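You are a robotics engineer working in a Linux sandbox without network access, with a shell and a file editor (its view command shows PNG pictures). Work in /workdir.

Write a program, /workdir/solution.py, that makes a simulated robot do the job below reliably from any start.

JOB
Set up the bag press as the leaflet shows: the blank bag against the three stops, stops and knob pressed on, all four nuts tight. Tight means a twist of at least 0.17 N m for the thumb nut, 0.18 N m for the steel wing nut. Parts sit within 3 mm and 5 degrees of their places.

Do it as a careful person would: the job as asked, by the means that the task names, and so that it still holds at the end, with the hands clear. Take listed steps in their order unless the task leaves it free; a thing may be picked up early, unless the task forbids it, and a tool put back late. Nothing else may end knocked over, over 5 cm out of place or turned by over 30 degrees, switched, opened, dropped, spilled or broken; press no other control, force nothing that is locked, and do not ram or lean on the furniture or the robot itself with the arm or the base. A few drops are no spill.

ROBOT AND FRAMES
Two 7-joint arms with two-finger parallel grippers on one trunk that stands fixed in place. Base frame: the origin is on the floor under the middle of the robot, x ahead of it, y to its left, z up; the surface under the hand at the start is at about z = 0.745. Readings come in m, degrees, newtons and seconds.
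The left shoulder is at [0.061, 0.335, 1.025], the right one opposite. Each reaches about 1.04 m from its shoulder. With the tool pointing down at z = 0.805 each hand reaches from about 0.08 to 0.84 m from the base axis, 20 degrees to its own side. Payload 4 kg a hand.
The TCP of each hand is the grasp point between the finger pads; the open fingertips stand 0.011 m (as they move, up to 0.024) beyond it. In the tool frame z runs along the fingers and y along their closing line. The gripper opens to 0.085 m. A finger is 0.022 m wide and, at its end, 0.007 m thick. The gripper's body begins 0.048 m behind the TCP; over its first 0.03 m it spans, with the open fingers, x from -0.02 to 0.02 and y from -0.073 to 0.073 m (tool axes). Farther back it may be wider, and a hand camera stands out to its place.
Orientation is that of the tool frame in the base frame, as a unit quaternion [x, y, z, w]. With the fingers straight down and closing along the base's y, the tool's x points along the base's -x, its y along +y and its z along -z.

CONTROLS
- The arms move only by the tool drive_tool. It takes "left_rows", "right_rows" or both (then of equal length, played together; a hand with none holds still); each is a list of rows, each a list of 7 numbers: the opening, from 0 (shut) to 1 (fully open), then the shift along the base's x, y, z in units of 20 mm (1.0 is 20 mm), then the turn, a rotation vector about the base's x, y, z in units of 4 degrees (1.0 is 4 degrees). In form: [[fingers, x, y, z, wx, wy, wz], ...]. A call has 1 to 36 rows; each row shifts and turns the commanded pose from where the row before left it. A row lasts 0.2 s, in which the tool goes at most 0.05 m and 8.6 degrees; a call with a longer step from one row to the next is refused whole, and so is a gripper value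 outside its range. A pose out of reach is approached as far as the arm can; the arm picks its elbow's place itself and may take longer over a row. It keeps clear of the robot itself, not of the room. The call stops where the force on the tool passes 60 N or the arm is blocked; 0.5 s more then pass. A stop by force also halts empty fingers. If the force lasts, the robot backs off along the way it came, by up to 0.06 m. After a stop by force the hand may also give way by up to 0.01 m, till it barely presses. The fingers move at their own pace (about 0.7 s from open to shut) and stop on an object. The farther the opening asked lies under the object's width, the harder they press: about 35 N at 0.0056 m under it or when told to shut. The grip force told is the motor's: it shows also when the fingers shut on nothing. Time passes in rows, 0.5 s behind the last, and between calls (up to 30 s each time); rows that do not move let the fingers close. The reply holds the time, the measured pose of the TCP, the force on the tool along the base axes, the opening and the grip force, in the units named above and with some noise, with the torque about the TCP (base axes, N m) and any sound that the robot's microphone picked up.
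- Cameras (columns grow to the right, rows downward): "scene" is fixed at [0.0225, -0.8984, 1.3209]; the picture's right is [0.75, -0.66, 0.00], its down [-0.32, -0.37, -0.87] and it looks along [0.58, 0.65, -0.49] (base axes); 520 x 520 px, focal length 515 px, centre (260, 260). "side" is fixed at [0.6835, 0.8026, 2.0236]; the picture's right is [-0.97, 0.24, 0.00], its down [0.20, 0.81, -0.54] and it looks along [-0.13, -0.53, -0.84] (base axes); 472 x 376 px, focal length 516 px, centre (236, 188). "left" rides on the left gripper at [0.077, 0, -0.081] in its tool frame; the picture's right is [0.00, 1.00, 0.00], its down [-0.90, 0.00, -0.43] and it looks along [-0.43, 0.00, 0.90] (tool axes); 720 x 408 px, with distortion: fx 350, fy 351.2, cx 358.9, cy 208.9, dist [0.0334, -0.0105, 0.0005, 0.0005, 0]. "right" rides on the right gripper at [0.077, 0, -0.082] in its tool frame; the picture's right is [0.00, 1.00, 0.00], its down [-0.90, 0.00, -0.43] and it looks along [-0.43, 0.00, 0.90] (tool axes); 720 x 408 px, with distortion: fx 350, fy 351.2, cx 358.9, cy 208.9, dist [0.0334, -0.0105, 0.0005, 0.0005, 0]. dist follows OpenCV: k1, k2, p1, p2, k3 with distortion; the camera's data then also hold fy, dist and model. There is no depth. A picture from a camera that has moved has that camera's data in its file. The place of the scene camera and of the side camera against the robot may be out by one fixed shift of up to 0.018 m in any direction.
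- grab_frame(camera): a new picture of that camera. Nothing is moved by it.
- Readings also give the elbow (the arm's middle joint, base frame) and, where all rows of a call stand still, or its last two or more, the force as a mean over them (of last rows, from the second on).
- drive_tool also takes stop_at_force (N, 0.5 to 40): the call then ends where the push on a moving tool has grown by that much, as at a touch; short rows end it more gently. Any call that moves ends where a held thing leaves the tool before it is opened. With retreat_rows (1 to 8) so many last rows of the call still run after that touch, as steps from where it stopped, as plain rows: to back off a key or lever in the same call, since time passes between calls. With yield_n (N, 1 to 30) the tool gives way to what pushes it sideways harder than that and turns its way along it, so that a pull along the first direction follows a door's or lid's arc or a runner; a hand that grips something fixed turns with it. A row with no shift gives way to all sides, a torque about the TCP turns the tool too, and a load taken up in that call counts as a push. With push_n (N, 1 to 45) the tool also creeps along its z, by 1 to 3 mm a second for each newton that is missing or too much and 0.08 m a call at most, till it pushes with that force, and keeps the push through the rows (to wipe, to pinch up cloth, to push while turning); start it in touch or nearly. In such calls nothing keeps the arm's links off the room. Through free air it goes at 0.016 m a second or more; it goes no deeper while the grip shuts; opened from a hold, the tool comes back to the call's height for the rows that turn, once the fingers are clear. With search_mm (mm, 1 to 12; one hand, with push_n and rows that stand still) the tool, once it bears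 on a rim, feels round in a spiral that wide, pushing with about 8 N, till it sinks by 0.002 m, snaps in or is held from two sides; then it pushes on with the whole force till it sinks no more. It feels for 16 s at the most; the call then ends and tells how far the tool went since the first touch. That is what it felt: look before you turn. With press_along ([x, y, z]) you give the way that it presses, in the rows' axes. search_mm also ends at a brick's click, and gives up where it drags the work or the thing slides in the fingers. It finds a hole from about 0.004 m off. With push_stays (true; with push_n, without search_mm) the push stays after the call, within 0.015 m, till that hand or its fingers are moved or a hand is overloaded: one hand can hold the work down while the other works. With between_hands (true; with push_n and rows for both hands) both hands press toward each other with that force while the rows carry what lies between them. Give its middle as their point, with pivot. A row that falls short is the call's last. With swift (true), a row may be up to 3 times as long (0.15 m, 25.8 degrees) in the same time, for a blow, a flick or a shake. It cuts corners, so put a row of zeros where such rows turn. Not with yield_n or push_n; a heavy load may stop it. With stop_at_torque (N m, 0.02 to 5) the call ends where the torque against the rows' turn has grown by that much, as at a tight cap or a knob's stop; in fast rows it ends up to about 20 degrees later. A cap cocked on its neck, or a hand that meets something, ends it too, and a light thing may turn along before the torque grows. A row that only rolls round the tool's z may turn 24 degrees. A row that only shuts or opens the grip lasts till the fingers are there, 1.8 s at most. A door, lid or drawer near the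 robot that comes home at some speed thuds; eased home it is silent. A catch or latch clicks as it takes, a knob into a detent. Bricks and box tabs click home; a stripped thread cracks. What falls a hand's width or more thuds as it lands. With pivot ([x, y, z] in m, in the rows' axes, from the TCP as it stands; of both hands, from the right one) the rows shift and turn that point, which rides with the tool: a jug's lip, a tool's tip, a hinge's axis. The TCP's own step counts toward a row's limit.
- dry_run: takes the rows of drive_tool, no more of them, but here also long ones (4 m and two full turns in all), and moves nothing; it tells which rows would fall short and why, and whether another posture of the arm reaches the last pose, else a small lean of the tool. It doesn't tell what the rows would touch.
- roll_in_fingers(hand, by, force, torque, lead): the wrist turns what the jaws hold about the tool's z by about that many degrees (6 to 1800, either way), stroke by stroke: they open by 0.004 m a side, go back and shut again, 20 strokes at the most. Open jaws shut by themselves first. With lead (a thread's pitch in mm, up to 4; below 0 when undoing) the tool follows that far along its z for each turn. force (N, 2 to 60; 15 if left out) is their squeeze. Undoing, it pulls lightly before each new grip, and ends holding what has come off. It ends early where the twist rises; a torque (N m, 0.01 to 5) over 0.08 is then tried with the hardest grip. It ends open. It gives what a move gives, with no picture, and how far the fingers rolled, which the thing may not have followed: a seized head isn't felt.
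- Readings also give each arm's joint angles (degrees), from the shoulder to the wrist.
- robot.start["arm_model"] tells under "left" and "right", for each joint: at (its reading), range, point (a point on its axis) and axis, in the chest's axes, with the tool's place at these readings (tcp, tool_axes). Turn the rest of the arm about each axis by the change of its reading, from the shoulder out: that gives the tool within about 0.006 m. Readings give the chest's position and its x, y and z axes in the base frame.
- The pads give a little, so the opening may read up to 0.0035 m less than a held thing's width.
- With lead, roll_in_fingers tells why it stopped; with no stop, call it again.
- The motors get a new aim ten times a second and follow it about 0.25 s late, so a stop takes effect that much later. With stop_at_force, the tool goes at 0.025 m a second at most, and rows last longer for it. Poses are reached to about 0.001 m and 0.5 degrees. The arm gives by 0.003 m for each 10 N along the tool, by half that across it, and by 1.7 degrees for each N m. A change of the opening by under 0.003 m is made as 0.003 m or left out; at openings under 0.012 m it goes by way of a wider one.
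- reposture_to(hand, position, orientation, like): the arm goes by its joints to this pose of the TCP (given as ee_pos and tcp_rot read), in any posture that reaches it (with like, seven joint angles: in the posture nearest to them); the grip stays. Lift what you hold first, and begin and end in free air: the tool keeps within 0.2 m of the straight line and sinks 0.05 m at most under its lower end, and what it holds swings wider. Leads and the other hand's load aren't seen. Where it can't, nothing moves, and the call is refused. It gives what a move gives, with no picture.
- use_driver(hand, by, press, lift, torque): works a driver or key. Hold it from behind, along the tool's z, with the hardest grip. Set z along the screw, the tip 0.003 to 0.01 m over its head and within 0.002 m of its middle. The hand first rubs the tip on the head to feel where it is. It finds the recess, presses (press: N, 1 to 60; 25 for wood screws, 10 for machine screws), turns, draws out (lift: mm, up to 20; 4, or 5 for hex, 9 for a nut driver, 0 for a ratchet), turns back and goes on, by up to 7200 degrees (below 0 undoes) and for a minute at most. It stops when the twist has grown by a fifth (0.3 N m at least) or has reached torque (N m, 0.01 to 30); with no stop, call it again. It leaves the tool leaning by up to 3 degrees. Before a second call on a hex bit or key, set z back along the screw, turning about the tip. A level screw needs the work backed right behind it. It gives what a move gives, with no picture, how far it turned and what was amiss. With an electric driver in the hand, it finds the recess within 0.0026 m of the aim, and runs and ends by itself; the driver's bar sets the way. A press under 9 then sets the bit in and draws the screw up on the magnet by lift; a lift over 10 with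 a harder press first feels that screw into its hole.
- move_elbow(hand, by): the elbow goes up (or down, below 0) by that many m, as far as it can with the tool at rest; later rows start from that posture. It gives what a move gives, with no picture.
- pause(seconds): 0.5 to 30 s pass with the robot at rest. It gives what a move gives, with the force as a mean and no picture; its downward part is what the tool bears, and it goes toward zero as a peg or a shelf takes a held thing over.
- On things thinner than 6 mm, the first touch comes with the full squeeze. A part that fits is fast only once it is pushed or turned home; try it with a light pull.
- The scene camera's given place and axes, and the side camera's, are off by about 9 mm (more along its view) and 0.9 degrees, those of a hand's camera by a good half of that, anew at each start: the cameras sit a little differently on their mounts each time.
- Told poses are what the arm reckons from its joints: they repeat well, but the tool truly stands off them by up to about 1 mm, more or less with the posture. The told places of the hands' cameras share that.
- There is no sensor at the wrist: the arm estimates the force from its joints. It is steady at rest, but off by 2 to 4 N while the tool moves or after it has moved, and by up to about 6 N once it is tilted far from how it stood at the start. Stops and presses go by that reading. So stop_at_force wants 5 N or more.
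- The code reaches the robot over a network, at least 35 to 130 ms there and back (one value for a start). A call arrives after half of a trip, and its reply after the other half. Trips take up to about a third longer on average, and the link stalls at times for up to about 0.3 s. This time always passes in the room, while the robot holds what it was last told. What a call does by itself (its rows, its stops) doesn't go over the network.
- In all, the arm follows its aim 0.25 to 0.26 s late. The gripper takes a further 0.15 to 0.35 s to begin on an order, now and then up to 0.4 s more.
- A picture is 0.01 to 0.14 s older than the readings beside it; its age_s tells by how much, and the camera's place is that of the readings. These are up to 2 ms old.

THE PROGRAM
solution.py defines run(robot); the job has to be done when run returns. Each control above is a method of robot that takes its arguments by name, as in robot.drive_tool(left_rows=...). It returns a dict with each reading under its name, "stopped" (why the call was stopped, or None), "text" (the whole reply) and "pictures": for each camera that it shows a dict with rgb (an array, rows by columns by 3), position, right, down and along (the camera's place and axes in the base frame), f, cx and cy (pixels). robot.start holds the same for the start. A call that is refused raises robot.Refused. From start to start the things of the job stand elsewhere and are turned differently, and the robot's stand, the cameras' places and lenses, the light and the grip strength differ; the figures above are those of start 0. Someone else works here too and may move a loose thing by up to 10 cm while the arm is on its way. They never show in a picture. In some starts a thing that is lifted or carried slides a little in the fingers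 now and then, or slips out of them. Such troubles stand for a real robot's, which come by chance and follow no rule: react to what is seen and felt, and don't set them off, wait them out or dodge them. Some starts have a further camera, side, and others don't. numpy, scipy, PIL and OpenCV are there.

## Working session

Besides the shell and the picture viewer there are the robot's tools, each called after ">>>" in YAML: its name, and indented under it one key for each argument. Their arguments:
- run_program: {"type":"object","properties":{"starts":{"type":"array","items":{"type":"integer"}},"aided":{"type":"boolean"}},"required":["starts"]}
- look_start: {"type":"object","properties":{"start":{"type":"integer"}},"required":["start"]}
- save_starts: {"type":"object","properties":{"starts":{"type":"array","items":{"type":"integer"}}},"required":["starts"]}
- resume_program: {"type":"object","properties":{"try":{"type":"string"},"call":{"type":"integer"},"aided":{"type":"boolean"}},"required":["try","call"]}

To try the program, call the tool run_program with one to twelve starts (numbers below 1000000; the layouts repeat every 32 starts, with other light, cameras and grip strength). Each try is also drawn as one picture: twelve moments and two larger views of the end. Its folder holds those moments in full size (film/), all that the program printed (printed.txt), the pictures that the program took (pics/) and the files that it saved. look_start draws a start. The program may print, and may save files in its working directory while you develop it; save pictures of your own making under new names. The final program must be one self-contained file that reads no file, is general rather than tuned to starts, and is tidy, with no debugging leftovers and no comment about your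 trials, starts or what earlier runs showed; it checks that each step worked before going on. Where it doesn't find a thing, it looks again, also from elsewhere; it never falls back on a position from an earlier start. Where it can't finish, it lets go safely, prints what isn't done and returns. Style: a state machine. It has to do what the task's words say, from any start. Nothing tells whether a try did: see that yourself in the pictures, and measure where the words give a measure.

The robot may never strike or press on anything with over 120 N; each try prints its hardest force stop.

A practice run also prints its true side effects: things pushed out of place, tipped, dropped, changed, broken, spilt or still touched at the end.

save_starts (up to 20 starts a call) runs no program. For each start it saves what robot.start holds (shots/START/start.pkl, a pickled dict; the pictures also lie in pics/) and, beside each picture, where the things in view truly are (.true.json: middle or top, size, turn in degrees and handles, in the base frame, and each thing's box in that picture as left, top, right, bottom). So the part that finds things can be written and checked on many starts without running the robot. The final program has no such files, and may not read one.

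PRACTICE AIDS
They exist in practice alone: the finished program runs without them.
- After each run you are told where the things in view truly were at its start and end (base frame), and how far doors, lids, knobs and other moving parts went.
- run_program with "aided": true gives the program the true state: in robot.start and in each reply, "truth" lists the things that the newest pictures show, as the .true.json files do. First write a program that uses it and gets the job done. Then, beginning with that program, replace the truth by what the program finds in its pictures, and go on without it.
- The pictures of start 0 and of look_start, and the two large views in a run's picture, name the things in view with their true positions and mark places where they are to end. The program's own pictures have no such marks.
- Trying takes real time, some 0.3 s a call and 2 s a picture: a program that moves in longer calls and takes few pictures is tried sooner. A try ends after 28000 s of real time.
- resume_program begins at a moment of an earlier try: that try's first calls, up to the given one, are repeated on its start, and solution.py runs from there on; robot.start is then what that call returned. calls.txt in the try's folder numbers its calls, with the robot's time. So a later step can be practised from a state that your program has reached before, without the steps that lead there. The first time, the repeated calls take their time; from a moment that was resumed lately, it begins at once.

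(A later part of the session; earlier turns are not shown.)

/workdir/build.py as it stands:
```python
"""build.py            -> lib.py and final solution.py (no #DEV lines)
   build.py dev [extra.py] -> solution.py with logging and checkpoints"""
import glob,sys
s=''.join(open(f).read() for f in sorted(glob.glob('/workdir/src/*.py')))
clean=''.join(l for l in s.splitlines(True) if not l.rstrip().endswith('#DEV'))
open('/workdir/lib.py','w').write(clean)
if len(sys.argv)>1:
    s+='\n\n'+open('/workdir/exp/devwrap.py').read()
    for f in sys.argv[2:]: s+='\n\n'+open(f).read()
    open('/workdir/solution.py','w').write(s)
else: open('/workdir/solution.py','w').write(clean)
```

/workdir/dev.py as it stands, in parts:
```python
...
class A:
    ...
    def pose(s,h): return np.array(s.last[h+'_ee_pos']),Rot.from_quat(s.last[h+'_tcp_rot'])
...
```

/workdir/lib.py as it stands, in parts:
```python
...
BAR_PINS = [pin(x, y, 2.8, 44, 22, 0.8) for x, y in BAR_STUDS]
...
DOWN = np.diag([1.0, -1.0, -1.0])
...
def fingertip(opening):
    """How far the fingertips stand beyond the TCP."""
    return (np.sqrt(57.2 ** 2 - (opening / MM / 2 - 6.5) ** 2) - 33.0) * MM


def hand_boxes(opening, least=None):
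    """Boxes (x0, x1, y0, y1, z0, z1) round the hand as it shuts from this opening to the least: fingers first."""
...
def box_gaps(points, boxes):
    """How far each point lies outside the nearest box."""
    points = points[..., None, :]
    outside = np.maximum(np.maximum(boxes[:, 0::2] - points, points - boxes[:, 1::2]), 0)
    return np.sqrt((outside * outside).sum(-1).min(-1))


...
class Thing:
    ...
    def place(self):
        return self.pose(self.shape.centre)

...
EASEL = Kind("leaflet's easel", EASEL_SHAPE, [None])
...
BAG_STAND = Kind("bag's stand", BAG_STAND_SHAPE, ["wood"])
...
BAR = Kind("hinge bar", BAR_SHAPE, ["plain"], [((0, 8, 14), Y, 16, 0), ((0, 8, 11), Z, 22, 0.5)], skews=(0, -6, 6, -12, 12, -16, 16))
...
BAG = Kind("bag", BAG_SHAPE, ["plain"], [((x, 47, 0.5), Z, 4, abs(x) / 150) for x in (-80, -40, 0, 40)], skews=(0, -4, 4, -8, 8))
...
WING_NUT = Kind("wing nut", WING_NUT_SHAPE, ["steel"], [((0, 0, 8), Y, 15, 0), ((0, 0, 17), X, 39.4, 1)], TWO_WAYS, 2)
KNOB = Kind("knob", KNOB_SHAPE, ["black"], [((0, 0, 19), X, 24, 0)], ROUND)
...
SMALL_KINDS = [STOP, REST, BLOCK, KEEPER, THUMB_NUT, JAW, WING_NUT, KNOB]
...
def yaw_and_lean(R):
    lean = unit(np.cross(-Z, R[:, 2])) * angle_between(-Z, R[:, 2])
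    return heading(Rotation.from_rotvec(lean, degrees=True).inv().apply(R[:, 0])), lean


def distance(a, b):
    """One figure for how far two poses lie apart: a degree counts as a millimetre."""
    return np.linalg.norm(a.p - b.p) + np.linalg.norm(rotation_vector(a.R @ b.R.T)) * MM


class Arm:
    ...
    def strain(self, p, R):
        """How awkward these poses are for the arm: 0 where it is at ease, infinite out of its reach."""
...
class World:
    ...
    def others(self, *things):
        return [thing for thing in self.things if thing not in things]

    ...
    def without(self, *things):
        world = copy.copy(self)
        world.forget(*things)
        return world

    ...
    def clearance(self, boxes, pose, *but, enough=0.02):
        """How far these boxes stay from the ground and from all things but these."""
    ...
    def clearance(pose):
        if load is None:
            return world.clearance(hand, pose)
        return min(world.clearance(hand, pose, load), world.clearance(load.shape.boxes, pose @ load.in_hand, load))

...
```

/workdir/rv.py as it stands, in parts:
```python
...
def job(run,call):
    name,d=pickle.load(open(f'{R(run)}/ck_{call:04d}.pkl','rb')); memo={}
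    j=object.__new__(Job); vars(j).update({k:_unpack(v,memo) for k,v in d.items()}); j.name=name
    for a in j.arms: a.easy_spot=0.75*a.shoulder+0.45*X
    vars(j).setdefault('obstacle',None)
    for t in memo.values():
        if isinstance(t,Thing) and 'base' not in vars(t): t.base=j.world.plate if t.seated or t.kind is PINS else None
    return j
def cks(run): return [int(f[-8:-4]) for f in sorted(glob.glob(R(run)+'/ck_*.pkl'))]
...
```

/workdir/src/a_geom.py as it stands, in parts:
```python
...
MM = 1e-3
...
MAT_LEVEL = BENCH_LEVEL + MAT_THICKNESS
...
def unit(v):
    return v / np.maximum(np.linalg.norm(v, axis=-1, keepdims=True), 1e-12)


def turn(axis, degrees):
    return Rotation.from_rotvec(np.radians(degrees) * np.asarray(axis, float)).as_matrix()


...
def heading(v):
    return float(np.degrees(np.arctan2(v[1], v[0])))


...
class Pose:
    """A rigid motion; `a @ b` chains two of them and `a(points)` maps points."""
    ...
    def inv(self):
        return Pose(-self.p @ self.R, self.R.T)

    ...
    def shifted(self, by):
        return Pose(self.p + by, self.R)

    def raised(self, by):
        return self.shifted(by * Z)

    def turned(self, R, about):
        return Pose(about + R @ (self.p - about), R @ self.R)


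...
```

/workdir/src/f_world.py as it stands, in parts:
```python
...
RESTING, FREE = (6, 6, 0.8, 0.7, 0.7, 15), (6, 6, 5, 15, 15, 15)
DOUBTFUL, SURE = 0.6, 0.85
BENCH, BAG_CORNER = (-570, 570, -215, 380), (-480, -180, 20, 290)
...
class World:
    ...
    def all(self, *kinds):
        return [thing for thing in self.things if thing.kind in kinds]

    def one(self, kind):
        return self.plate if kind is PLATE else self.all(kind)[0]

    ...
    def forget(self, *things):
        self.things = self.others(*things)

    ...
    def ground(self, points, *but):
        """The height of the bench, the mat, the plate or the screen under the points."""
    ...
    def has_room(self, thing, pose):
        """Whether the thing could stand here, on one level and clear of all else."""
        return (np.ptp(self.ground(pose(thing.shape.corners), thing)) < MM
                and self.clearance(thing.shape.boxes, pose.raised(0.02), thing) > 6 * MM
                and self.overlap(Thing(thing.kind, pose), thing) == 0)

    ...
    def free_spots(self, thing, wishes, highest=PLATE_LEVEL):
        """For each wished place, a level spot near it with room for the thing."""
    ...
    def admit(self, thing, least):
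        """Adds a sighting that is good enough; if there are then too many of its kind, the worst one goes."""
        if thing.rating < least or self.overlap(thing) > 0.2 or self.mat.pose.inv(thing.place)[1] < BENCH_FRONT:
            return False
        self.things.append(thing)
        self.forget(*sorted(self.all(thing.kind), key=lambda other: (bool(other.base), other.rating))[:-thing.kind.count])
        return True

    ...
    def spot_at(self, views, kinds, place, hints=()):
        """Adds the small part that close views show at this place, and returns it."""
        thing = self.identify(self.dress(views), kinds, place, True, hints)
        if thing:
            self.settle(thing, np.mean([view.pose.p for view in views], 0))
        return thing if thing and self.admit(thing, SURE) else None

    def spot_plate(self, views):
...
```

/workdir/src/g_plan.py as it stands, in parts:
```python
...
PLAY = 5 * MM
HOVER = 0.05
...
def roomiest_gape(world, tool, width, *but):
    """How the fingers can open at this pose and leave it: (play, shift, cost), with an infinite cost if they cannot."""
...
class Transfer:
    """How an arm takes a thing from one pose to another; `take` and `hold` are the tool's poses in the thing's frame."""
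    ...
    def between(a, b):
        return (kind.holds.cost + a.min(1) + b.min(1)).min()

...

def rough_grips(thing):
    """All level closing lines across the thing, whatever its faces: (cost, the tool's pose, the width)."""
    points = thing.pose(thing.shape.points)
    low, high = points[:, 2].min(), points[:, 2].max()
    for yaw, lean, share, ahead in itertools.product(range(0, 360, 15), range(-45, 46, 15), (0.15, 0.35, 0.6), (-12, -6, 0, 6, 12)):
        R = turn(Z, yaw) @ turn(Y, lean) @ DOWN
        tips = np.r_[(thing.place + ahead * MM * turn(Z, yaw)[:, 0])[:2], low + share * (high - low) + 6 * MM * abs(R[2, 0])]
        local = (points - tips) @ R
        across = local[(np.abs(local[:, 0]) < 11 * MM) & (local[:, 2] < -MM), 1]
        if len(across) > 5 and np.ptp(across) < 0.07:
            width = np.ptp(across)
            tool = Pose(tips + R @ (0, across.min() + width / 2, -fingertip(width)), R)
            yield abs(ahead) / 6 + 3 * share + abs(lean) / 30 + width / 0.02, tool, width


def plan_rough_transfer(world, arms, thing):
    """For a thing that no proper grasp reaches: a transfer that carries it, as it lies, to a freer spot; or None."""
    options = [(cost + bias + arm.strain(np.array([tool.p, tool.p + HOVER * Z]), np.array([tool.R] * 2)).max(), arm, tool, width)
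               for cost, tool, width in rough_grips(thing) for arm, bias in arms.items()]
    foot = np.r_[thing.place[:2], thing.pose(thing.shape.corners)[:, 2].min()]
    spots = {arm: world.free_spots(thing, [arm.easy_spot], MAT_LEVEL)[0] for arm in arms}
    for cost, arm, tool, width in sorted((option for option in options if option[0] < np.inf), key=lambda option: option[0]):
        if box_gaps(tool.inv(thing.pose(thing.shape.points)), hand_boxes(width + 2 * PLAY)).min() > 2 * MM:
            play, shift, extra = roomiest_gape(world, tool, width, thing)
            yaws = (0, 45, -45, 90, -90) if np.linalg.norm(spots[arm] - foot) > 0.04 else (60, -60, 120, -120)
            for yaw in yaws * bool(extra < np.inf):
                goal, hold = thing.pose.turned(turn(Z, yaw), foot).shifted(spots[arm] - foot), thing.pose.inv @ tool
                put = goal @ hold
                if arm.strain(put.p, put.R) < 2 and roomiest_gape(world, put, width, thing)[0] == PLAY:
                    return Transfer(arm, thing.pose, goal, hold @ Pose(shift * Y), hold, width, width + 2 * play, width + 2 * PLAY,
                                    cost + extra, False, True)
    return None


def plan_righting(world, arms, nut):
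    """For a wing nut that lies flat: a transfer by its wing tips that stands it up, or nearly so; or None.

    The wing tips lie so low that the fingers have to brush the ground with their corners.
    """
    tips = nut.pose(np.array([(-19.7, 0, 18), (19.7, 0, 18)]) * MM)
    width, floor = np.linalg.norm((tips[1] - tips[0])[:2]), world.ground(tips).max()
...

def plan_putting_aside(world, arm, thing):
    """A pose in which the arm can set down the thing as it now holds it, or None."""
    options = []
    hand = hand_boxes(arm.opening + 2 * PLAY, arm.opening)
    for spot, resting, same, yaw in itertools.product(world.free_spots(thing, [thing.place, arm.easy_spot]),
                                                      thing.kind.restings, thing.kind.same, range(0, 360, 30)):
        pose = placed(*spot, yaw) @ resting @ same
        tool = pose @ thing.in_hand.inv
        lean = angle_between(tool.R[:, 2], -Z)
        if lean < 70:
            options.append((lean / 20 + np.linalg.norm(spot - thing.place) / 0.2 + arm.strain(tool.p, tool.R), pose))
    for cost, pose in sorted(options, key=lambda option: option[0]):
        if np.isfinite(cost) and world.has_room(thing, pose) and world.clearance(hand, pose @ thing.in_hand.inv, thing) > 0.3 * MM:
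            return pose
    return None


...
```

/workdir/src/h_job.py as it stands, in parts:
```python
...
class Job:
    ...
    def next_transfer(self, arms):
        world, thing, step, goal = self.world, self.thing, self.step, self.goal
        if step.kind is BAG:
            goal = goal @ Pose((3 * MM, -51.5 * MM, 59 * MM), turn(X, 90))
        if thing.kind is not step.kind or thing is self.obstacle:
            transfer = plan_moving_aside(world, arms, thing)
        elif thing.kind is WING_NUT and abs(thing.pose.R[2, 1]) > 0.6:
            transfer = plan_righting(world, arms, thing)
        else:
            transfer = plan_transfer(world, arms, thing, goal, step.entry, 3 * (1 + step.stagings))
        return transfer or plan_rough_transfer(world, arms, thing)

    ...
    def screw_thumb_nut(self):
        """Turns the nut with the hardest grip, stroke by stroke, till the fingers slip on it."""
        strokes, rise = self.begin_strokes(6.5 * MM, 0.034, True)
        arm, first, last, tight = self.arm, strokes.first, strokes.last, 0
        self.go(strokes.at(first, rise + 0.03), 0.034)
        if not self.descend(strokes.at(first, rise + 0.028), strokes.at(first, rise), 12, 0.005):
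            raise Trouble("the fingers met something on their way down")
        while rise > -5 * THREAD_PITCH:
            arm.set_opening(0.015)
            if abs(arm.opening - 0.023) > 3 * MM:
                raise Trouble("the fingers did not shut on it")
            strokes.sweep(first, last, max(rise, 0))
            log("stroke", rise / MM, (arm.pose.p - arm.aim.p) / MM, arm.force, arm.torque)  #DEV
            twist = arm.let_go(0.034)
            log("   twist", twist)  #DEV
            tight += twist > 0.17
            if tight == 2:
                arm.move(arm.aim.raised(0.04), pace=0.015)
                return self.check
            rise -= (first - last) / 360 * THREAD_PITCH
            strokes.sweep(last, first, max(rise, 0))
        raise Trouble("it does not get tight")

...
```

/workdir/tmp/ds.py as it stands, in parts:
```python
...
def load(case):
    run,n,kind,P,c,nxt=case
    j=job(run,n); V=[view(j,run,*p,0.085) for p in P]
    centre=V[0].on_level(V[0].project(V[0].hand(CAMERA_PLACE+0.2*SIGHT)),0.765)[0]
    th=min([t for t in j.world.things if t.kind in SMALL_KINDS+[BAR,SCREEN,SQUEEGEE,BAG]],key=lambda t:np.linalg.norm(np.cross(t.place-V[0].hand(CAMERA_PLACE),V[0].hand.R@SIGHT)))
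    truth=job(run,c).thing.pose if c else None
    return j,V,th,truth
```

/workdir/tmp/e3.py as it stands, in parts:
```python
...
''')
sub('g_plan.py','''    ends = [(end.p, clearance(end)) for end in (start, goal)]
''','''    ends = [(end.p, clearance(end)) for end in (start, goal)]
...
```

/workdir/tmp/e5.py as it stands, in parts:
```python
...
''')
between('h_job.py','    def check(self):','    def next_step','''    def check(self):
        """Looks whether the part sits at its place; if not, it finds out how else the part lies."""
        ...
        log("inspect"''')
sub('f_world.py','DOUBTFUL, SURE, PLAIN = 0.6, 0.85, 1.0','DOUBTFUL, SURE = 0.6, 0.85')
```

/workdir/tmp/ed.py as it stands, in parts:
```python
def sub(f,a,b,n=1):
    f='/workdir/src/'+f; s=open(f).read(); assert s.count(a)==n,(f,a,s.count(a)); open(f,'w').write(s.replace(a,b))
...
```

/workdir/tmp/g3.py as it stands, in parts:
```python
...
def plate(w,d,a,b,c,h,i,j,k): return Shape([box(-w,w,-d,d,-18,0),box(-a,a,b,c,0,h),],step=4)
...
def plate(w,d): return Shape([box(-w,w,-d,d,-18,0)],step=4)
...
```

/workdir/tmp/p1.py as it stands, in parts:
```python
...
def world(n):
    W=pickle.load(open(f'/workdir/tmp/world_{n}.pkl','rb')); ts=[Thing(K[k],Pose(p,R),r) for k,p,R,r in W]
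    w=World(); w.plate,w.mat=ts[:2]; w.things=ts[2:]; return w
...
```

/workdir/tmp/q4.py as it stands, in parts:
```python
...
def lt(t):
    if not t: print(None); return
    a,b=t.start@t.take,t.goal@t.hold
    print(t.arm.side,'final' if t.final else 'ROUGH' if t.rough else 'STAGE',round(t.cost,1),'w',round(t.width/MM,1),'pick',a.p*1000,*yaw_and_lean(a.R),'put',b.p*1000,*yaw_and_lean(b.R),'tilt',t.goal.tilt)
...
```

```bash
cd /workdir && python3 - <<'E'
import json,glob
for n in range(32):
    T={}
    for f in glob.glob(f'/workdir/shots/{n}/pics/*.true.json'):
        for t in json.load(open(f))['things']: T[(t['name'],tuple(t['centre']))]=t
    def g(name): return [t for k,t in T.items() if name in k[0]]
    bag=g('bag')[0]; px,py=bag['centre'][0]-.159,bag['centre'][1]-.32
    s=''
    for nm in ('squeegee','hinge bar','printing screen'):
        for t in g(nm): s+=f" | {nm[-6:]} ({t['centre'][0]:.2f},{t['centre'][1]:+.2f},{t['centre'][2]:.3f}) y{t['yaw']:.0f} t{t['tilt']}"
    odd=[(t['name'][-6:],t['tilt'],t['centre'][2]) for t in T.values() if t['tilt']>4 and not any(w in t['name'] for w in('bag','squeegee'))]
    far=max(T.values(),key=lambda t:t['centre'][0] if not any(w in t['name'] for w in('bag','squeegee','hinge bar','printing')) else 0)
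    print(n,f'P({px:.2f},{py:+.2f})',s,odd,far['name'][-5:],far['centre'][:2])
E
```

```text
0 P(0.59,-0.03)  | ueegee (0.73,-0.54,0.759) y-147 t90 | ge bar (0.69,+0.28,0.776) y-90 t0 | screen (0.52,+0.37,0.768) y98 t0 [('mp jaw', 13, 0.759), ('mp jaw', 13, 0.759)] block [0.827, -0.33]
1 P(0.54,-0.03)  | ueegee (0.70,-0.34,0.789) y-90 t0 | ge bar (0.64,+0.28,0.776) y-90 t0 | screen (0.50,+0.37,0.768) y-80 t0 [('mp jaw', 13, 0.759), ('mp jaw', 13, 0.759)] block [0.689, -0.479]
2 P(0.59,-0.08)  | ueegee (0.73,-0.46,0.787) y-87 t0 | ge bar (0.69,+0.23,0.776) y-90 t0 | screen (0.52,+0.25,0.768) y-125 t0 [('n rest', 90, 0.761), ('mp jaw', 13, 0.759), ('mp jaw', 13, 0.759)] block [0.794, -0.375]
3 P(0.54,-0.03)  | ueegee (0.78,-0.33,0.787) y16 t0 | ge bar (0.64,+0.28,0.776) y-90 t0 | screen (0.49,+0.28,0.768) y-90 t0 [('mp jaw', 13, 0.759), ('mp jaw', 13, 0.759)] block [0.679, -0.454]
4 P(0.44,-0.08)  | ueegee (0.60,-0.39,0.789) y-90 t0 | ge bar (0.70,+0.25,0.776) y78 t0 | screen (0.36,+0.27,0.768) y-99 t0 [('mp jaw', 13, 0.759), ('mp jaw', 13, 0.759), ('r stop', 88, 0.754)]  rest [0.662, -0.426]
5 P(0.54,-0.08)  | ueegee (0.70,-0.39,0.789) y-90 t0 | ge bar (0.64,+0.23,0.776) y-90 t0 | screen (0.45,+0.32,0.768) y90 t0 [('mp jaw', 13, 0.759), ('mp jaw', 13, 0.759)]  rest [0.756, -0.418]
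6 P(0.54,-0.03)  | ueegee (0.63,-0.32,0.787) y-4 t0 | ge bar (0.64,+0.28,0.776) y-90 t0 | screen (0.48,+0.35,0.768) y-10 t0 [('n rest', 24, 0.762), ('mp jaw', 13, 0.759), ('mp jaw', 13, 0.759)] block [0.775, -0.339]
7 P(0.54,+0.02)  | ueegee (0.70,-0.29,0.789) y-90 t0 | ge bar (0.64,+0.33,0.776) y-90 t0 | screen (0.47,+0.35,0.768) y-98 t0 [('n rest', 90, 0.761), (' block', 17, 0.763), ('keeper', 25, 0.755), ('mp jaw', 13, 0.759), ('mp jaw', 13, 0.759)] block [0.77, -0.299]
8 P(0.49,-0.03)  | ueegee (0.65,-0.34,0.789) y-90 t0 | ge bar (0.59,+0.28,0.776) y-90 t0 | screen (0.40,+0.34,0.768) y0 t0 [('mp jaw', 13, 0.759), ('mp jaw', 13, 0.759)] eeper [0.743, -0.325]
9 P(0.54,-0.03)  | ueegee (0.66,-0.40,0.787) y-92 t0 | ge bar (0.64,+0.28,0.776) y-90 t0 | screen (0.49,+0.28,0.768) y-90 t0 [('mp jaw', 13, 0.759), ('mp jaw', 13, 0.759)] eeper [0.761, -0.377]
10 P(0.54,+0.02)  | ueegee (0.67,-0.44,0.787) y58 t0 | ge bar (0.54,+0.22,0.776) y-176 t0 | screen (0.46,+0.38,0.768) y-10 t0 [('mp jaw', 13, 0.759), ('mp jaw', 13, 0.759)] block [0.778, -0.308]
11 P(0.65,-0.08)  | ueegee (0.80,-0.39,0.789) y-90 t0 | ge bar (0.74,+0.23,0.776) y-90 t0 | screen (0.56,+0.30,0.768) y-105 t0 [('n rest', 15, 0.761), ('mp jaw', 13, 0.759), ('mp jaw', 13, 0.759)]  rest [0.867, -0.384]
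12 P(0.54,-0.03)  | ueegee (0.78,-0.38,0.787) y170 t0 | ge bar (0.64,+0.28,0.776) y-90 t0 | screen (0.48,+0.28,0.768) y112 t0 [('mp jaw', 13, 0.759), ('mp jaw', 13, 0.759)] eeper [0.625, -0.481]
13 P(0.54,-0.08)  | ueegee (0.72,-0.44,0.787) y-118 t0 | ge bar (0.64,+0.23,0.776) y-90 t0 | screen (0.47,+0.33,0.768) y9 t0 [('mp jaw', 13, 0.759), ('mp jaw', 13, 0.759)]  rest [0.667, -0.536]
14 P(0.65,+0.07)  | ueegee (0.80,-0.24,0.789) y-90 t0 | ge bar (0.74,+0.38,0.776) y-90 t0 | screen (0.57,+0.40,0.768) y1 t0 [(' block', 17, 0.762), ('mp jaw', 13, 0.759), ('mp jaw', 13, 0.759)] eeper [0.887, -0.268]
15 P(0.65,-0.03)  | ueegee (0.83,-0.44,0.787) y-72 t0 | ge bar (0.88,+0.34,0.776) y96 t0 | screen (0.59,+0.28,0.768) y-90 t0 [('keeper', 20, 0.757), ('mp jaw', 13, 0.759), ('mp jaw', 13, 0.759)] block [0.763, -0.456]
16 P(0.65,+0.02)  | ueegee (0.78,-0.23,0.787) y-127 t0 | ge bar (0.74,+0.33,0.776) y-90 t0 | screen (0.58,+0.36,0.768) y-68 t0 [('mp jaw', 13, 0.759), ('mp jaw', 13, 0.759)] eeper [0.897, -0.274]
17 P(0.59,+0.02)  | ueegee (0.70,-0.22,0.787) y54 t0 | ge bar (0.69,+0.33,0.776) y-90 t0 | screen (0.55,+0.33,0.768) y-90 t0 [('n rest', 25, 0.762), ('mp jaw', 13, 0.759), ('mp jaw', 13, 0.759)] eeper [0.803, -0.369]
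18 P(0.59,-0.08)  | ueegee (0.79,-0.48,0.787) y175 t0 | ge bar (0.69,+0.23,0.776) y-90 t0 | screen (0.51,+0.18,0.768) y89 t0 [('mp jaw', 13, 0.759), ('mp jaw', 13, 0.759)] block [0.702, -0.421]
19 P(0.49,+0.02)  | ueegee (0.66,-0.42,0.787) y67 t0 | ge bar (0.59,+0.33,0.776) y-90 t0 | screen (0.45,+0.33,0.768) y-90 t0 [(' block', 32, 0.76), ('mp jaw', 13, 0.759), ('mp jaw', 13, 0.759)] eeper [0.739, -0.29]
20 P(0.49,+0.07)  | ueegee (0.74,-0.24,0.787) y26 t0 | ge bar (0.59,+0.38,0.776) y-90 t0 | screen (0.40,+0.45,0.768) y-97 t0 [('mp jaw', 13, 0.759), ('mp jaw', 13, 0.759)] eeper [0.65, -0.361]
21 P(0.49,-0.13)  | ueegee (0.73,-0.47,0.787) y31 t0 | ge bar (0.57,+0.28,0.776) y90 t0 | screen (0.41,+0.21,0.768) y-107 t0 [('mp jaw', 13, 0.759), ('mp jaw', 13, 0.759)] eeper [0.651, -0.531]
22 P(0.54,-0.13)  | ueegee (0.68,-0.36,0.787) y81 t0 | ge bar (0.64,+0.18,0.776) y-90 t0 | screen (0.47,+0.17,0.768) y-80 t0 [('mp jaw', 13, 0.759), ('mp jaw', 13, 0.759)] eeper [0.674, -0.58]
23 P(0.65,-0.13)  | ueegee (0.88,-0.48,0.787) y173 t0 | ge bar (0.74,+0.18,0.776) y-90 t0 | screen (0.59,+0.18,0.768) y-90 t0 [('mp jaw', 13, 0.759), ('mp jaw', 13, 0.759)] block [0.899, -0.428]
24 P(0.54,-0.13)  | ueegee (0.70,-0.44,0.789) y-90 t0 | ge bar (0.64,+0.18,0.776) y-90 t0 | screen (0.46,+0.27,0.768) y-105 t0 [('n rest', 23, 0.762), ('mp jaw', 13, 0.759), ('mp jaw', 13, 0.759)] block [0.755, -0.492]
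25 P(0.59,+0.02)  | ueegee (0.82,-0.28,0.787) y172 t0 | ge bar (0.69,+0.39,0.776) y-98 t0 | screen (0.52,+0.34,0.768) y-7 t0 [('n rest', 18, 0.761), ('mp jaw', 13, 0.759), ('mp jaw', 13, 0.759)]  rest [0.825, -0.34]
26 P(0.54,+0.02)  | ueegee (0.71,-0.38,0.787) y-2 t0 | ge bar (0.64,+0.33,0.776) y-90 t0 | screen (0.49,+0.37,0.768) y-75 t0 [('mp jaw', 13, 0.759), ('mp jaw', 13, 0.759)] block [0.757, -0.288]
27 P(0.44,-0.08)  | ueegee (0.60,-0.39,0.789) y-90 t0 | ge bar (0.54,+0.23,0.776) y-90 t0 | screen (0.40,+0.23,0.768) y-90 t0 [('mp jaw', 13, 0.759), ('mp jaw', 13, 0.759)] eeper [0.66, -0.419]
28 P(0.59,-0.03)  | ueegee (0.73,-0.47,0.787) y-86 t0 | ge bar (0.69,+0.28,0.776) y-90 t0 | screen (0.55,+0.27,0.768) y176 t0 [('mp jaw', 13, 0.759), ('mp jaw', 13, 0.759)] eeper [0.807, -0.308]
29 P(0.54,-0.03)  | ueegee (0.78,-0.39,0.787) y-113 t0 | ge bar (0.64,+0.28,0.776) y-90 t0 | screen (0.48,+0.34,0.768) y15 t0 [('mp jaw', 13, 0.759), ('mp jaw', 13, 0.759)] eeper [0.674, -0.477]
30 P(0.44,-0.08)  | ueegee (0.60,-0.39,0.789) y-90 t0 | ge bar (0.54,+0.23,0.776) y-90 t0 | screen (0.37,+0.22,0.768) y-151 t0 [('n rest', 24, 0.762), ('mp jaw', 13, 0.759), ('mp jaw', 13, 0.759)] block [0.666, -0.432]
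31 P(0.49,-0.03)  | ueegee (0.41,-0.55,0.754) y-168 t90 | ge bar (0.59,+0.27,0.776) y-86 t0 | screen (0.43,+0.32,0.768) y-1 t0 [('mp jaw', 13, 0.759), ('mp jaw', 13, 0.759)]  rest [0.695, -0.357]
```

```bash
cd /workdir && cat tmp/ed.py && cat src/e_find.py
```

```text
def sub(f,a,b,n=1):
    f='/workdir/src/'+f; s=open(f).read(); assert s.count(a)==n,(f,a,s.count(a)); open(f,'w').write(s.replace(a,b))
def between(f,a,b,new):
    f='/workdir/src/'+f; s=open(f).read(); assert s.count(a)==1,(f,a,s.count(a)); i=s.index(a); j=s.index(b,i+1) if b else len(s); open(f,'w').write(s[:i]+new+s[j:])


# ---------------------------------------------------------------- finding large things by their outlines

def edge_field(views, chart):
    """The slope field over the chart, averaged over the views."""
    total, count = np.zeros(chart.shape, np.complex64), np.zeros(chart.shape, np.float32)
    fine = Chart(chart.low, chart.high, chart.z, chart.cell / 2)
    for view in views:
        pixels, covered = fine.pixels(view)
        field = slope_field(view.sample(pixels), covered)
        real, imaginary, weight = (cv2.GaussianBlur(a.astype(np.float32), (0, 0), 1)[::2, ::2] for a in (field.real, field.imag, covered))
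        total += real + 1j * imaginary
        count += weight
    return total / (count + 0.3)


def outline_candidates(views, shape, resting, height, area, yaws, count):
    """Poses within the area at which the shape's edges at this height coincide with edges in the pictures."""
    points, tangents = resting(shape.points), shape.tangents @ resting.R.T
    rim = (np.abs(points[:, 2] - height) < 2.5 * MM) & (np.abs(tangents[:, 2]) < 0.2) & ~shape.smooth
    points, tangents = (a[rim, 0] + 1j * a[rim, 1] for a in (points, tangents))
    lengthwise = (tangents ** 2 * np.mean(tangents ** 2).conj()).real >= 0
    weights = np.where(lengthwise, lengthwise.sum(), (~lengthwise).sum()) ** -0.8
    border = int(np.abs(points).max() / area.cell) + 2
    chart = Chart(area.low - border * area.cell, area.high + border * area.cell, area.z + height, area.cell)
    size = [fft.next_fast_len(n) for n in chart.shape]
    spectrum = fft.fft2(edge_field(views, chart), size)
    best, best_yaw = np.zeros(area.shape, np.float32), np.zeros(area.shape)
    for yaw in yaws:
        spin = np.exp(1j * np.radians(yaw))
        cells = points * spin / chart.cell
        template = np.zeros(size, np.complex64)
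        np.add.at(template, (np.round(cells.real).astype(int), np.round(cells.imag).astype(int)), weights * (tangents * spin) ** 2)
        match = fft.ifft2(spectrum * fft.fft2(template).conj()).real[border:border + area.shape[0], border:border + area.shape[1]]
        best_yaw[match > best] = yaw
        best = np.maximum(best, match)
    return [placed(*area.grid[row, column], best_yaw[row, column]) @ resting for row, column in peaks(best, 3, 0)[:count]]


def level_shifts(reach, step):
    steps = np.linspace(-reach, reach, 2 * round(reach / step) + 1)
    return np.stack(np.meshgrid(steps, steps, 0), -1).reshape(-1, 3)


def slid_onto_edges(views, shapes, pose, reach):
    """The pose, slid level to where the shapes' edges are best borne out; parallel edges mislead a plain fit."""
    shifts = level_shifts(reach, max(0.6 * MM, reach / 22))
    merit = -0.04 * np.linalg.norm(shifts, axis=1) / reach
    for shape in shapes:
        good, total = 0.0, 10.0
        for view in views:
            index, points, _, normals = shown_edges(view, shape, pose)
            for few in (slice(first, first + 100) for first in range(0, len(index), 100)):
                slopes = view.sample(view.project(points[few] + shifts[:, None]), view.slopes()) @ (1, 1j)
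                good += np.maximum(-(slopes * (normals[few] @ (-1j, 1)) ** 2).real, 0) @ shape.weights[index[few]]
            total += shape.weights[index].sum()
        merit += good / total
    return pose.shifted(shifts[merit.argmax()])


def centred_on_pins(views, pins, pose):
    """The pose, slid onto these pins, and how well they show: by their tops if those shine, else by their outlines."""
    shifts, shines = level_shifts(2.4 * MM, 0.15 * MM), []
    for view, piece in itertools.product(views, pins.pieces):
        rim = piece[piece[:, 2] == piece[:, 2].max()]
        if view.sees(pose(rim)).all():
            rings = [pose(rim + by * unit(rim - rim.mean(0))) + shifts[:, None] for by in (-0.3 * MM, 0.8 * MM)]
            inner, outer = (np.log(view.sample(view.project(ring)).mean(2) + 20) for ring in rings)
            shines.append(np.tanh((inner - outer) / 0.25).mean(1))
    shine = np.mean(shines or [[0]], 0)
    if shine.max() > 0.7:
        return pose.shifted(shifts[shine.argmax()]), shine.max()
    fits = [fit(views, pins, pose.shifted(shift), (1, 1, 0.02, 0.01, 0.01, 0.01), (2, 2)) for shift in level_shifts(1.5 * MM, 1.5 * MM)]
    return max(((pose, edge_score(views, pins, pose)) for pose in fits), key=lambda pair: pair[1])


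def colour_peak(views, tone, chart, size):
    """The middle of the square of this size that shows most of the colour."""
    total, count = np.zeros(chart.shape, np.float32), np.full(chart.shape, 1e-3, np.float32)
    for view in views:
        pixels, covered = chart.pixels(view)
        total += view.sample(pixels, view.likeness(tone)) * covered
        count += covered
    share = cv2.blur(total / count, (round(size / chart.cell),) * 2, borderType=cv2.BORDER_CONSTANT)
    return chart.grid[np.unravel_index(share.argmax(), share.shape)]


def peaks(image, apart, least):
    """(row, column) of the local maxima, the highest first."""
    found = np.argwhere((image == cv2.dilate(image, np.ones((2 * apart + 1,) * 2, np.uint8))) & (image > least))
    return found[np.argsort(-image[tuple(found.T)])]


# ---------------------------------------------------------------- rating a supposed thing

def facing(view, shape, pose, points, normals):
    """Which of the shape's surface points the view shows well."""
    eye = pose.inv(view.pose.p)
    shown = (unit(eye - points) * normals).sum(1) > 0.3
    shown[shown] = view.sees(pose(points[shown])) & ~shape.hides(points[shown], eye)
    return shown


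def colour_score(views, kind, pose):
    """The share of the thing's visible surface that has its colour."""
    likeness = [np.zeros(1)]
    for view in views:
        for tone, points, normals in kind.spots:
            shown = facing(view, kind.shape, pose, points, normals)
            if shown.any():
                likeness.append(view.sample(view.project(pose(points[shown]))[None], view.likeness(tone))[0])
    return np.concatenate(likeness).mean() / 255


def hole_score(views, shape, pose):
    """From 1 where the holes that should show do so, to -1 where they don't."""
    votes = []
    for view in views:
        for centre, normal, radius in shape.marks:
            if facing(view, shape, pose, centre[None], normal[None])[0]:
                u = unit(np.cross(normal, (0.6, 0.7, 0.4)))
                ring = np.array([turn(normal, a) @ u for a in range(0, 360, 45)]) * radius
                inner, outer = view.sample(view.project(pose(centre + [0.45 * ring, 1.55 * ring]))).sum(2) + 30
                votes.append(2 * ramp(np.median(outer) / inner.mean(), 1.05, 1.35) - 1)
    return sum(votes) / (len(votes) + 1)


def sighting(views, kind, pose):
    """A supposed thing, rated by how well the pictures bear it out: about 1 where it truly is."""
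    good, total = edge_support(views, kind.shape, pose)
    thing = Thing(kind, pose, good / (total + 3) + 0.4 * colour_score(views, kind, pose) + 0.15 * hole_score(views, kind.shape, pose))
    thing.evidence = good
    return thing


# ---------------------------------------------------------------- finding small things by their colour

def colour_patches(views, chart, tones):
    """Places where a patch of a small part's colour, size and crispness shows: (tone, place), the clearest first."""
    blur = lambda image, size: cv2.GaussianBlur(image, (0, 0), size / chart.cell)
    total, count = np.zeros((len(tones) + 1,) + chart.shape, np.float32), np.full(chart.shape, 1e-3, np.float32)
    for view in views:
        pixels, covered = chart.pixels(view)
        slope = slope_field(view.sample(pixels), covered)
        crispness = blur(np.abs(slope), 9 * MM) - np.hypot(blur(slope.real, 9 * MM), blur(slope.imag, 9 * MM))
        weight = blur(covered.astype(np.float32), 5 * MM) ** 4 * covered * (0.25 / np.linalg.norm(chart.grid - view.pose.p, axis=2)) ** 4
        total += np.array([crispness] + [view.sample(pixels, view.likeness(tone)) / np.float32(255) for tone in tones]) * weight
        count += weight
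    crispness, *likenesses = total / count
    found = []
    for tone, likeness in zip(tones, likenesses):
        strength = (blur(likeness, 7 * MM) - blur(likeness, 25 * MM)) * ramp(crispness, 0.05, 0.25)
        found += [(strength[row, column], tone, chart.grid[row, column])
                  for row, column in peaks(strength, round(0.012 / chart.cell), 0.07)]
    return [(tone, place) for _, tone, place in sorted(found, key=lambda patch: -patch[0])]


def nearest_views(views, place, count):
    """The nearest few views that show the place and its surroundings."""
    around = place + box(-15, 15, -15, 15, 0, 10) * MM
    showing = ([view for view in views if view.sees(around).mean() > 0.8]
               or [view for view in views if view.sees((around + place) / 2).mean() > 0.6])
    return sorted(showing, key=lambda view: np.linalg.norm(view.pose.p - place))[:count]


def clearest_views(views, shape, pose, count):
    """The few views that show most of the shape from nearest."""
    points = pose(shape.points[::max(1, len(shape.points) // 60)])
    shares = np.array([view.sees(points).mean() for view in views])
    merits = shares / [np.linalg.norm(view.pose.p - pose(shape.centre)) for view in views]
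    return [views[i] for i in np.argsort(-merits)[:count] if shares[i] > 0.15]


def silhouette_guesses(views, kind, place, restings):
    """For each way of resting, the turns and places at which the thing best covers its colour in the first view."""
    view = views[0]
    middle = view.project(place)
    half = int(view.focal[0] * (kind.shape.radius + 4 * MM) / ((place - view.pose.p) @ view.pose.R[:, 2]) * 1.2)
    roam = max(8, half // 2)
    origin = np.round(middle).astype(int) - half
    likeness = (view.likeness(kind.tone) / np.float32(255) - 0.4) * view.open_area
    likeness = cv2.getRectSubPix(likeness, (2 * (half + roam) + 1,) * 2, tuple(origin + half + 0.0))
    guesses = []
    for resting in restings:
        period = 360 // sum(angle_between(same.R @ resting.R[2], resting.R[2]) < 1 for same in kind.same)
        tries = []
        for yaw in range(0, period, 15):
            pose = placed(*place[:2], 0, yaw) @ resting
            mask = view.silhouette(kind.shape, pose, origin, 2 * half + 1)
            _, cover, _, corner = cv2.minMaxLoc(cv2.matchTemplate(likeness, mask, cv2.TM_CCORR))
            centre = pose(kind.shape.centre)
            moved = view.on_level(view.project(centre) + corner - roam, centre[2])[0]
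            tries.append((cover, pose.shifted(moved - centre)))
        covers = np.array([cover for cover, _ in tries])
        local = np.flatnonzero((covers >= np.roll(covers, 1)) & (covers >= np.roll(covers, -1)))
        guesses += [tries[i] for i in sorted(local, key=lambda i: -covers[i])[:4]]
    return sorted(guesses, key=lambda guess: -guess[0])
```

```bash
cd /workdir && cat > tmp/e1.py <<'E'
from ed import *
between('g_plan.py','def rough_grips(thing):','def plan_putting_aside','''def rough_grips(thing):
    """All level closing lines across the thing, whatever its faces, and across the bar's studs: (cost, the tool's pose, the width)."""
    points = thing.pose(thing.shape.points)
    for part in [points] + [thing.pose(stud * MM) for stud in BAR_PINS if thing.kind is BAR]:
        low, size = part.min(0), np.ptp(part, axis=0)
        for yaw, lean, share, ahead in itertools.product(range(0, 360, 15), range(-45, 46, 15), (0.15, 0.35, 0.6), (-12, -6, 0, 6, 12)):
            R = turn(Z, yaw) @ turn(Y, lean) @ DOWN
            tips = low + size * (0.5, 0.5, share) + ahead * MM * turn(Z, yaw)[:, 0] + 6 * MM * abs(R[2, 0]) * Z
            local = (points - tips) @ R
            across = local[(np.abs(local[:, 0]) < 11 * MM) & (local[:, 2] < -MM), 1]
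            if len(across) > 5 and np.ptp(across) < 0.07:
                width = np.ptp(across)
                tool = Pose(tips + R @ (0, across.min() + width / 2, -fingertip(width)), R)
                yield abs(ahead) / 6 + 3 * share + abs(lean) / 30 + width / 0.02 + 2 * (part is not points), tool, width


def plan_rough_transfer(world, arms, thing):
    """For a thing that no proper grasp reaches: a transfer that carries it, as it lies, to a freer spot; or None."""
    grips, options = list(rough_grips(thing)), []
    p, R = (np.array([getattr(tool, name) for _, tool, _ in grips]) for name in "pR")
    for arm, bias in arms.items():
        strains = np.maximum(arm.strain(p, R), arm.strain(p + HOVER * Z, R)) if grips else []
        options += [(cost + bias + strain, arm, tool, width) for (cost, tool, width), strain in zip(grips, strains) if strain < np.inf]
    foot = np.r_[thing.place[:2], thing.pose(thing.shape.corners)[:, 2].min()]
    goals = {arm: [] for arm in arms}
    for arm, wish, yaw in itertools.product(arms, (0, 0.12), sorted(range(-120, 121, 15), key=abs)):
        spot = world.free_spots(thing, [arm.easy_spot + wish * X], MAT_LEVEL)[0]
        goal = thing.pose.turned(turn(Z, yaw), foot).shifted(spot - foot)
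        if distance(goal, thing.pose) > 0.05 and world.has_room(thing, goal):
            goals[arm].append(goal)
    for cost, arm, tool, width in sorted(options, key=lambda option: option[0]):
        if box_gaps(tool.inv(thing.pose(thing.shape.points)), hand_boxes(width + 2 * PLAY)).min() > 2 * MM:
            (play, shift, extra), hold = roomiest_gape(world, tool, width, thing), thing.pose.inv @ tool
            for goal in goals[arm] * bool(extra < np.inf):
                put = goal @ hold
                if arm.strain(put.p, put.R) < 2 and roomiest_gape(world, put, width, thing)[0] == PLAY:
                    return Transfer(arm, thing.pose, goal, hold @ Pose(shift * Y), hold, width, width + 2 * play, width + 2 * PLAY,
                                    cost + extra, False, True)
    return None


def plan_righting(world, arms, nut):
    """For a wing nut that lies flat: a transfer by its wing tips that stands it up so far that it drops onto its foot; or None.

    One wing tip lies on the ground, so the fingers lean only a little and brush the ground with their corners.
    """
    tips = nut.pose(np.array([(-19.7, 0, 18), (19.7, 0, 18)]) * MM)
    width, floor = np.linalg.norm((tips[1] - tips[0])[:2]), world.ground(tips)[tips[:, 2].argmin()]
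    across = unit((tips[1] - tips[0]) * (1, 1, 0))
    ahead = np.cross(Z, across) * np.sign(np.cross(Z, across) @ nut.pose.R[:, 2])
    corner, options = np.r_[tips.mean(0)[:2], floor - MM] + 4 * MM * ahead, []
    for arm, bias in arms.items():
        spots = world.free_spots(nut, [nut.place, arm.easy_spot], MAT_LEVEL)
        for lean, short, spot, yaw in itertools.product((6, 10, 14), (16, 20, 24), spots, range(-150, 181, 30)):
            R = turn(Z, heading(ahead)) @ turn(Y, lean) @ DOWN
            tool, swing = Pose(corner - R @ (11 * MM, 0, fingertip(width)), R), nut.pose.tilt - short
            goal = Pose(R=turn(Z, yaw) @ turn(np.cross(ahead, Z), swing) @ nut.pose.R)
            goal = goal.shifted(spot - goal(nut.shape.corners)[:, 2].min() * Z)
            put = goal @ nut.pose.inv @ tool
            options.append((bias + (lean / 10) ** 2 + (short / 16) ** 2 + ((swing - lean) / 58) ** 4 + abs(yaw) / 180
                            + np.linalg.norm(spot - nut.place) / 0.3 + arm.strain(tool.p, tool.R) + arm.strain(put.p, put.R),
                            arm, tool, goal))
    for cost, arm, tool, goal in sorted((option for option in options if option[0] < np.inf), key=lambda option: option[0])[:300]:
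        (play, shift, extra), hold = roomiest_gape(world, tool.raised(4 * MM), width, nut), nut.pose.inv @ tool
        if extra < np.inf and roomiest_gape(world, goal @ hold, width, nut)[0] == PLAY:
            return Transfer(arm, nut.pose, goal, hold @ Pose(shift * Y), hold, width, width + 2 * play, width + 2 * PLAY, cost + extra, False)
    return None


''')
sub('h_job.py','abs(thing.pose.R[2, 1]) > 0.6','abs(thing.pose.R[2, 1]) > 0.92')
sub('h_job.py','''            tight += twist > 0.17
''','''            tight = tight + 1 if twist > 0.19 else 0
''')
sub('f_world.py','''        return thing if thing and self.admit(thing, SURE) else None
''','''        return thing if thing and self.admit(thing, LIKELY if hints else SURE) else None
''')
sub('f_world.py','DOUBTFUL, SURE = 0.6, 0.85','DOUBTFUL, LIKELY, SURE = 0.6, 0.76, 0.85')
E
cd tmp && python3 e1.py && cd .. && python3 build.py && cat > tmp/t2.py <<'E'
from q4 import *
def fix(j):
    for a in j.arms: a.missed=[]
    j.lost=None; return j
j=fix(job('032_start175',cks('032_start175')[-1])); arms={a:0 for a in j.arms}
bar=j.world.one(BAR); print(bar.place,bar.pose.yaw,j.world.one(BAG).place)
t=time.time(); tr=plan_rough_transfer(j.world,arms,bar); lt(tr); print(time.time()-t)
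if tr: print('goal',j.world.plate.pose.inv(tr.goal.p)*1000,tr.goal.yaw,tr.hold.p*1000)
for run in ('029_start128','029_start129','029_start132','029_start133','029_start149','029_start151','030_start130','030_start142','031_start161','031_start180','032_start160','032_start163','032_start171','032_start175','027_start106','027_start108','027_start113'):
    j=fix(job(run,cks(run)[0])); arms={a:0 for a in j.arms}
    j.world.forget(*j.world.all(*[k for k in SMALL_KINDS if k not in (WING_NUT,KNOB)]))
    for n in j.world.all(WING_NUT):
        if n.pose.tilt>10:
            t=time.time(); print(run,n.pose.R[2],n.place,end=' '); j.thing=n; j.steps=[s for s in j.steps if s.kind is WING_NUT]; lt(j.next_transfer(arms)); print('   ',round(time.time()-t,1))
E
./py tmp/t2.py
```

```text
[0.88 0.33 0.78] 95.96077856236505 [0.8  0.29 0.82]
None
2.6249613761901855
029_start128 [ 0.02  0.85 -0.53] [ 0.56 -0.51  0.75] right ROUGH 2.9 w 32.8 pick [ 552.34 -516.23  769.77] -90.00000000000001 [-0. -0.  0.] put [ 492.05 -269.28  780.49] -90.00000000000001 [-0. -0.  0.] tilt 122.21058790825857
    1.2
029_start129 [-0.03  1.   -0.04] [ 0.49 -0.49  0.76] right STAGE 4.6 w 39.4 pick [ 488.37 -486.1   776.68] 68.08463606205443 [-5.57  2.24  0.  ] put [ 547.46 -420.17  774.15] 98.08463606205443 [65.5  9.3 -0. ] tilt 20.000089635824782
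    0.2
029_start132 [ 0.  1. -0.] [ 0.36 -0.4   0.76] right STAGE 7.4 w 39.4 pick [ 356.91 -404.73  776.68] -156.8625328808165 [ 2.36 -5.52  0.  ] put [ 353.61 -395.74  774.91] -66.8625328808165 [-58.92 -25.18   0.  ] tilt 20.00000000188686
    0.3
029_start132 [-0.02  1.   -0.  ] [ 0.37 -0.52  0.76] right STAGE 4.8 w 39.4 pick [ 368.47 -523.24  776.68] -112.63177918638623 [ 5.54 -2.31  0.  ] put [ 442.25 -450.99  774.8 ] -112.63177918638624 [-59.14  24.66   0.  ] tilt 20.000000083946237
    0.2
029_start133 [-0.    1.   -0.02] [ 0.48 -0.4   0.76] right STAGE 4.8 w 39.4 pick [ 474.43 -403.47  776.68] 131.9841991223559 [-4.46 -4.01  0.  ] put [ 477.73 -413.17  775.5 ] 101.9841991223559 [60.03 12.74 -0.  ] tilt 24.000000228221737
    0.2
029_start133 [-0.01  1.   -0.01] [ 0.43 -0.53  0.76] right ROUGH 2.3 w 23.2 pick [ 431.16 -532.82  779.75] 60.00000000000001 [-0. -0.  0.] put [ 516.89 -313.    780.24] 60.00000000000001 [-0. -0.  0.] tilt 90.81351118061033
    1.0
029_start151 [-0.01  1.    0.01] [ 0.54 -0.5   0.76] right STAGE 4.0 w 39.4 pick [ 537.39 -504.87  776.68] -91.79647637496232 [ 6.   -0.19  0.  ] put [ 550.46 -458.53  775.2 ] -91.79647637496232 [-63.59   1.99   0.  ] tilt 20.000000481299672
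    0.2
029_start151 [ 0.01  1.   -0.03] [ 0.57 -0.57  0.76] right STAGE 4.5 w 39.4 pick [ 573.75 -569.8   776.68] 41.12760351689094 [-3.95  4.52  0.  ] put [ 636.24 -521.4   774.53] 71.12760351689096 [ 62.41 -21.34   0.  ] tilt 20.00001975701001
    0.2
031_start161 [ 0.04 -1.   -0.04] [ 0.49 -0.49  0.76] Traceback (most recent call last):
  File "/workdir/tmp/t2.py", line 14, in <module>
    t=time.time(); print(run,n.pose.R[2],n.place,end=' '); j.thing=n; j.steps=[s for s in j.steps if s.kind is WING_NUT]; lt(j.next_transfer(arms)); print('   ',round(time.time()-t,1))
                                                                                                                             ~~~~~~~~~~~~~~~^^^^^^
  File "/workdir/lib.py", line 2196, in next_transfer
    world, thing, step, goal = self.world, self.thing, self.step, self.goal
                                                       ^^^^^^^^^
  File "/workdir/lib.py", line 1986, in step
    return self.steps[0]
           ~~~~~~~~~~^^^
IndexError: list index out of range
```

```bash
cd /workdir && cat > tmp/t3.py <<'E'
from q4 import *
def fix(j):
    for a in j.arms: a.missed=[]
    j.lost=None; return j
j=fix(job('032_start175',cks('032_start175')[-1])); w=j.world; arm=j.arms[0]
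bar=w.one(BAR)
for t in w.things: print(t.kind.name,t.place,round(t.pose.yaw))
G=list(rough_grips(bar)); print(len(G))
ok=[(c,t,wd) for c,t,wd in G if np.isfinite(max(arm.strain(t.p,t.R),arm.strain(t.p+HOVER*Z,t.R)))]; print(len(ok))
ok=[(c,t,wd) for c,t,wd in ok if box_gaps(t.inv(bar.pose(bar.shape.points)),hand_boxes(wd+2*PLAY)).min()>2*MM]; print(len(ok))
for c,t,wd in sorted(ok,key=lambda o:o[0])[:12]:
    print(round(c,1),t.p*1000,*yaw_and_lean(t.R),wd*1000,roomiest_gape(w,t,wd,bar),[(o.kind.name,round(w.without(*w.others(o)).clearance(hand_boxes(wd+.01),t)*1000)) for o in w.all(BAG,EASEL,BAG_STAND)])
print(sum(np.isfinite(roomiest_gape(w,t,wd,bar)[2]) for c,t,wd in ok))
E
./py tmp/t3.py; ls runs/032_start175/film | head -20
```

```text
plate's pins [ 0.66 -0.03  0.79] -90
leaflet's easel [ 0.93 -0.07  0.88] -90
bag's stand [0.81 0.29 0.76] -90
bag [0.8  0.29 0.82] -90
screen [0.59 0.28 0.77] -90
squeegee [ 0.83 -0.44  0.79] 108
holder [ 0.8  -0.34  0.76] 90
knob [ 0.5  -0.4   0.77] 4
jaw [ 0.63 -0.38  0.76] -90
jaw [ 0.63 -0.44  0.76] -90
keeper [ 0.76 -0.23  0.76] -155
keeper [ 0.53 -0.5   0.76] -66
thumb nut [ 0.57 -0.3   0.76] 6
wing nut [ 0.63 -0.5   0.76] 138
wing nut [ 0.57 -0.37  0.76] 90
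thumb nut [ 0.58 -0.23  0.76] 0
stop [0.65 0.1  0.78] -90
stop [0.58 0.09 0.78] -90
stop [ 0.57 -0.15  0.78] -90
rest [0.55 0.05 0.78] -90
rest [ 0.55 -0.11  0.78] -90
hinge block [0.76 0.09 0.78] -90
hinge block [ 0.76 -0.15  0.78] -90
hinge bar [0.88 0.33 0.78] 96
5300
792
636
3.0 [852.05 282.49 803.8 ] 165.0 [ -7.76 -28.98   0.  ] 3.114846708231131 (0.0, 0.0, inf) [("leaflet's easel", 20), ("bag's stand", 20), ('bag', 0)]
3.0 [852.05 282.49 803.8 ] -14.999999999999996 [ -7.76 -28.98   0.  ] 3.1148467082311377 (0.0, 0.0, inf) [("leaflet's easel", 20), ("bag's stand", 20), ('bag', 0)]
3.4 [864.6  334.42 782.75] -45.00000000000003 [-21.21 -21.21   0.  ] 39.19608124386257 (0.0, 0.0, inf) [("leaflet's easel", 7), ("bag's stand", 7), ('bag', 0)]
3.4 [864.6  334.42 782.75] 135.0 [-21.21 -21.21   0.  ] 39.19608124386258 (0.0, 0.0, inf) [("leaflet's easel", 7), ("bag's stand", 7), ('bag', 0)]
3.5 [873.81 382.93 801.25] -15.000000000000002 [-11.65 -43.47   0.  ] 3.6231944914304135 (0.0, 0.0, inf) [("leaflet's easel", 20), ("bag's stand", 20), ('bag', 0)]
3.5 [873.81 382.93 801.25] 165.0 [-11.65 -43.47   0.  ] 3.6231944914304206 (0.0, 0.0, inf) [("leaflet's easel", 20), ("bag's stand", 20), ('bag', 0)]
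3.7 [851.52 380.09 802.73] 29.999999999999993 [ 15.   -25.98   0.  ] 5.52353379782843 (0.0, 0.0, inf) [("leaflet's easel", 20), ("bag's stand", 20), ('bag', 0)]
3.7 [851.52 380.09 802.73] -150.0 [ 15.   -25.98   0.  ] 5.5235337978284305 (0.0, 0.0, inf) [("leaflet's easel", 20), ("bag's stand", 20), ('bag', 0)]
3.7 [862.95 270.68 802.88] 29.999999999999993 [ 15.   -25.98   0.  ] 5.5235337978284775 (0.0, 0.0, inf) [("leaflet's easel", 20), ("bag's stand", 20), ('bag', 0)]
3.7 [862.95 270.68 802.88] -150.0 [ 15.   -25.98   0.  ] 5.523533797828479 (0.0, 0.0, inf) [("leaflet's easel", 20), ("bag's stand", 20), ('bag', 0)]
3.7 [861.75 279.82 802.88] 165.0 [ -7.76 -28.98   0.  ] 5.538883211809951 (0.0, 0.0, inf) [("leaflet's easel", 20), ("bag's stand", 20), ('bag', 0)]
3.7 [861.75 279.82 802.88] -14.999999999999996 [ -7.76 -28.98   0.  ] 5.538883211809951 (0.0, 0.0, inf) [("leaflet's easel", 20), ("bag's stand", 20), ('bag', 0)]
6
00_0s.png
01_29s.png
02_59s.png
03_80s.png
04_139s.png
05_174s.png
06_220s.png
07_275s.png
08_341s.png
09_404s.png
10_501s.png
11_620s.png
```

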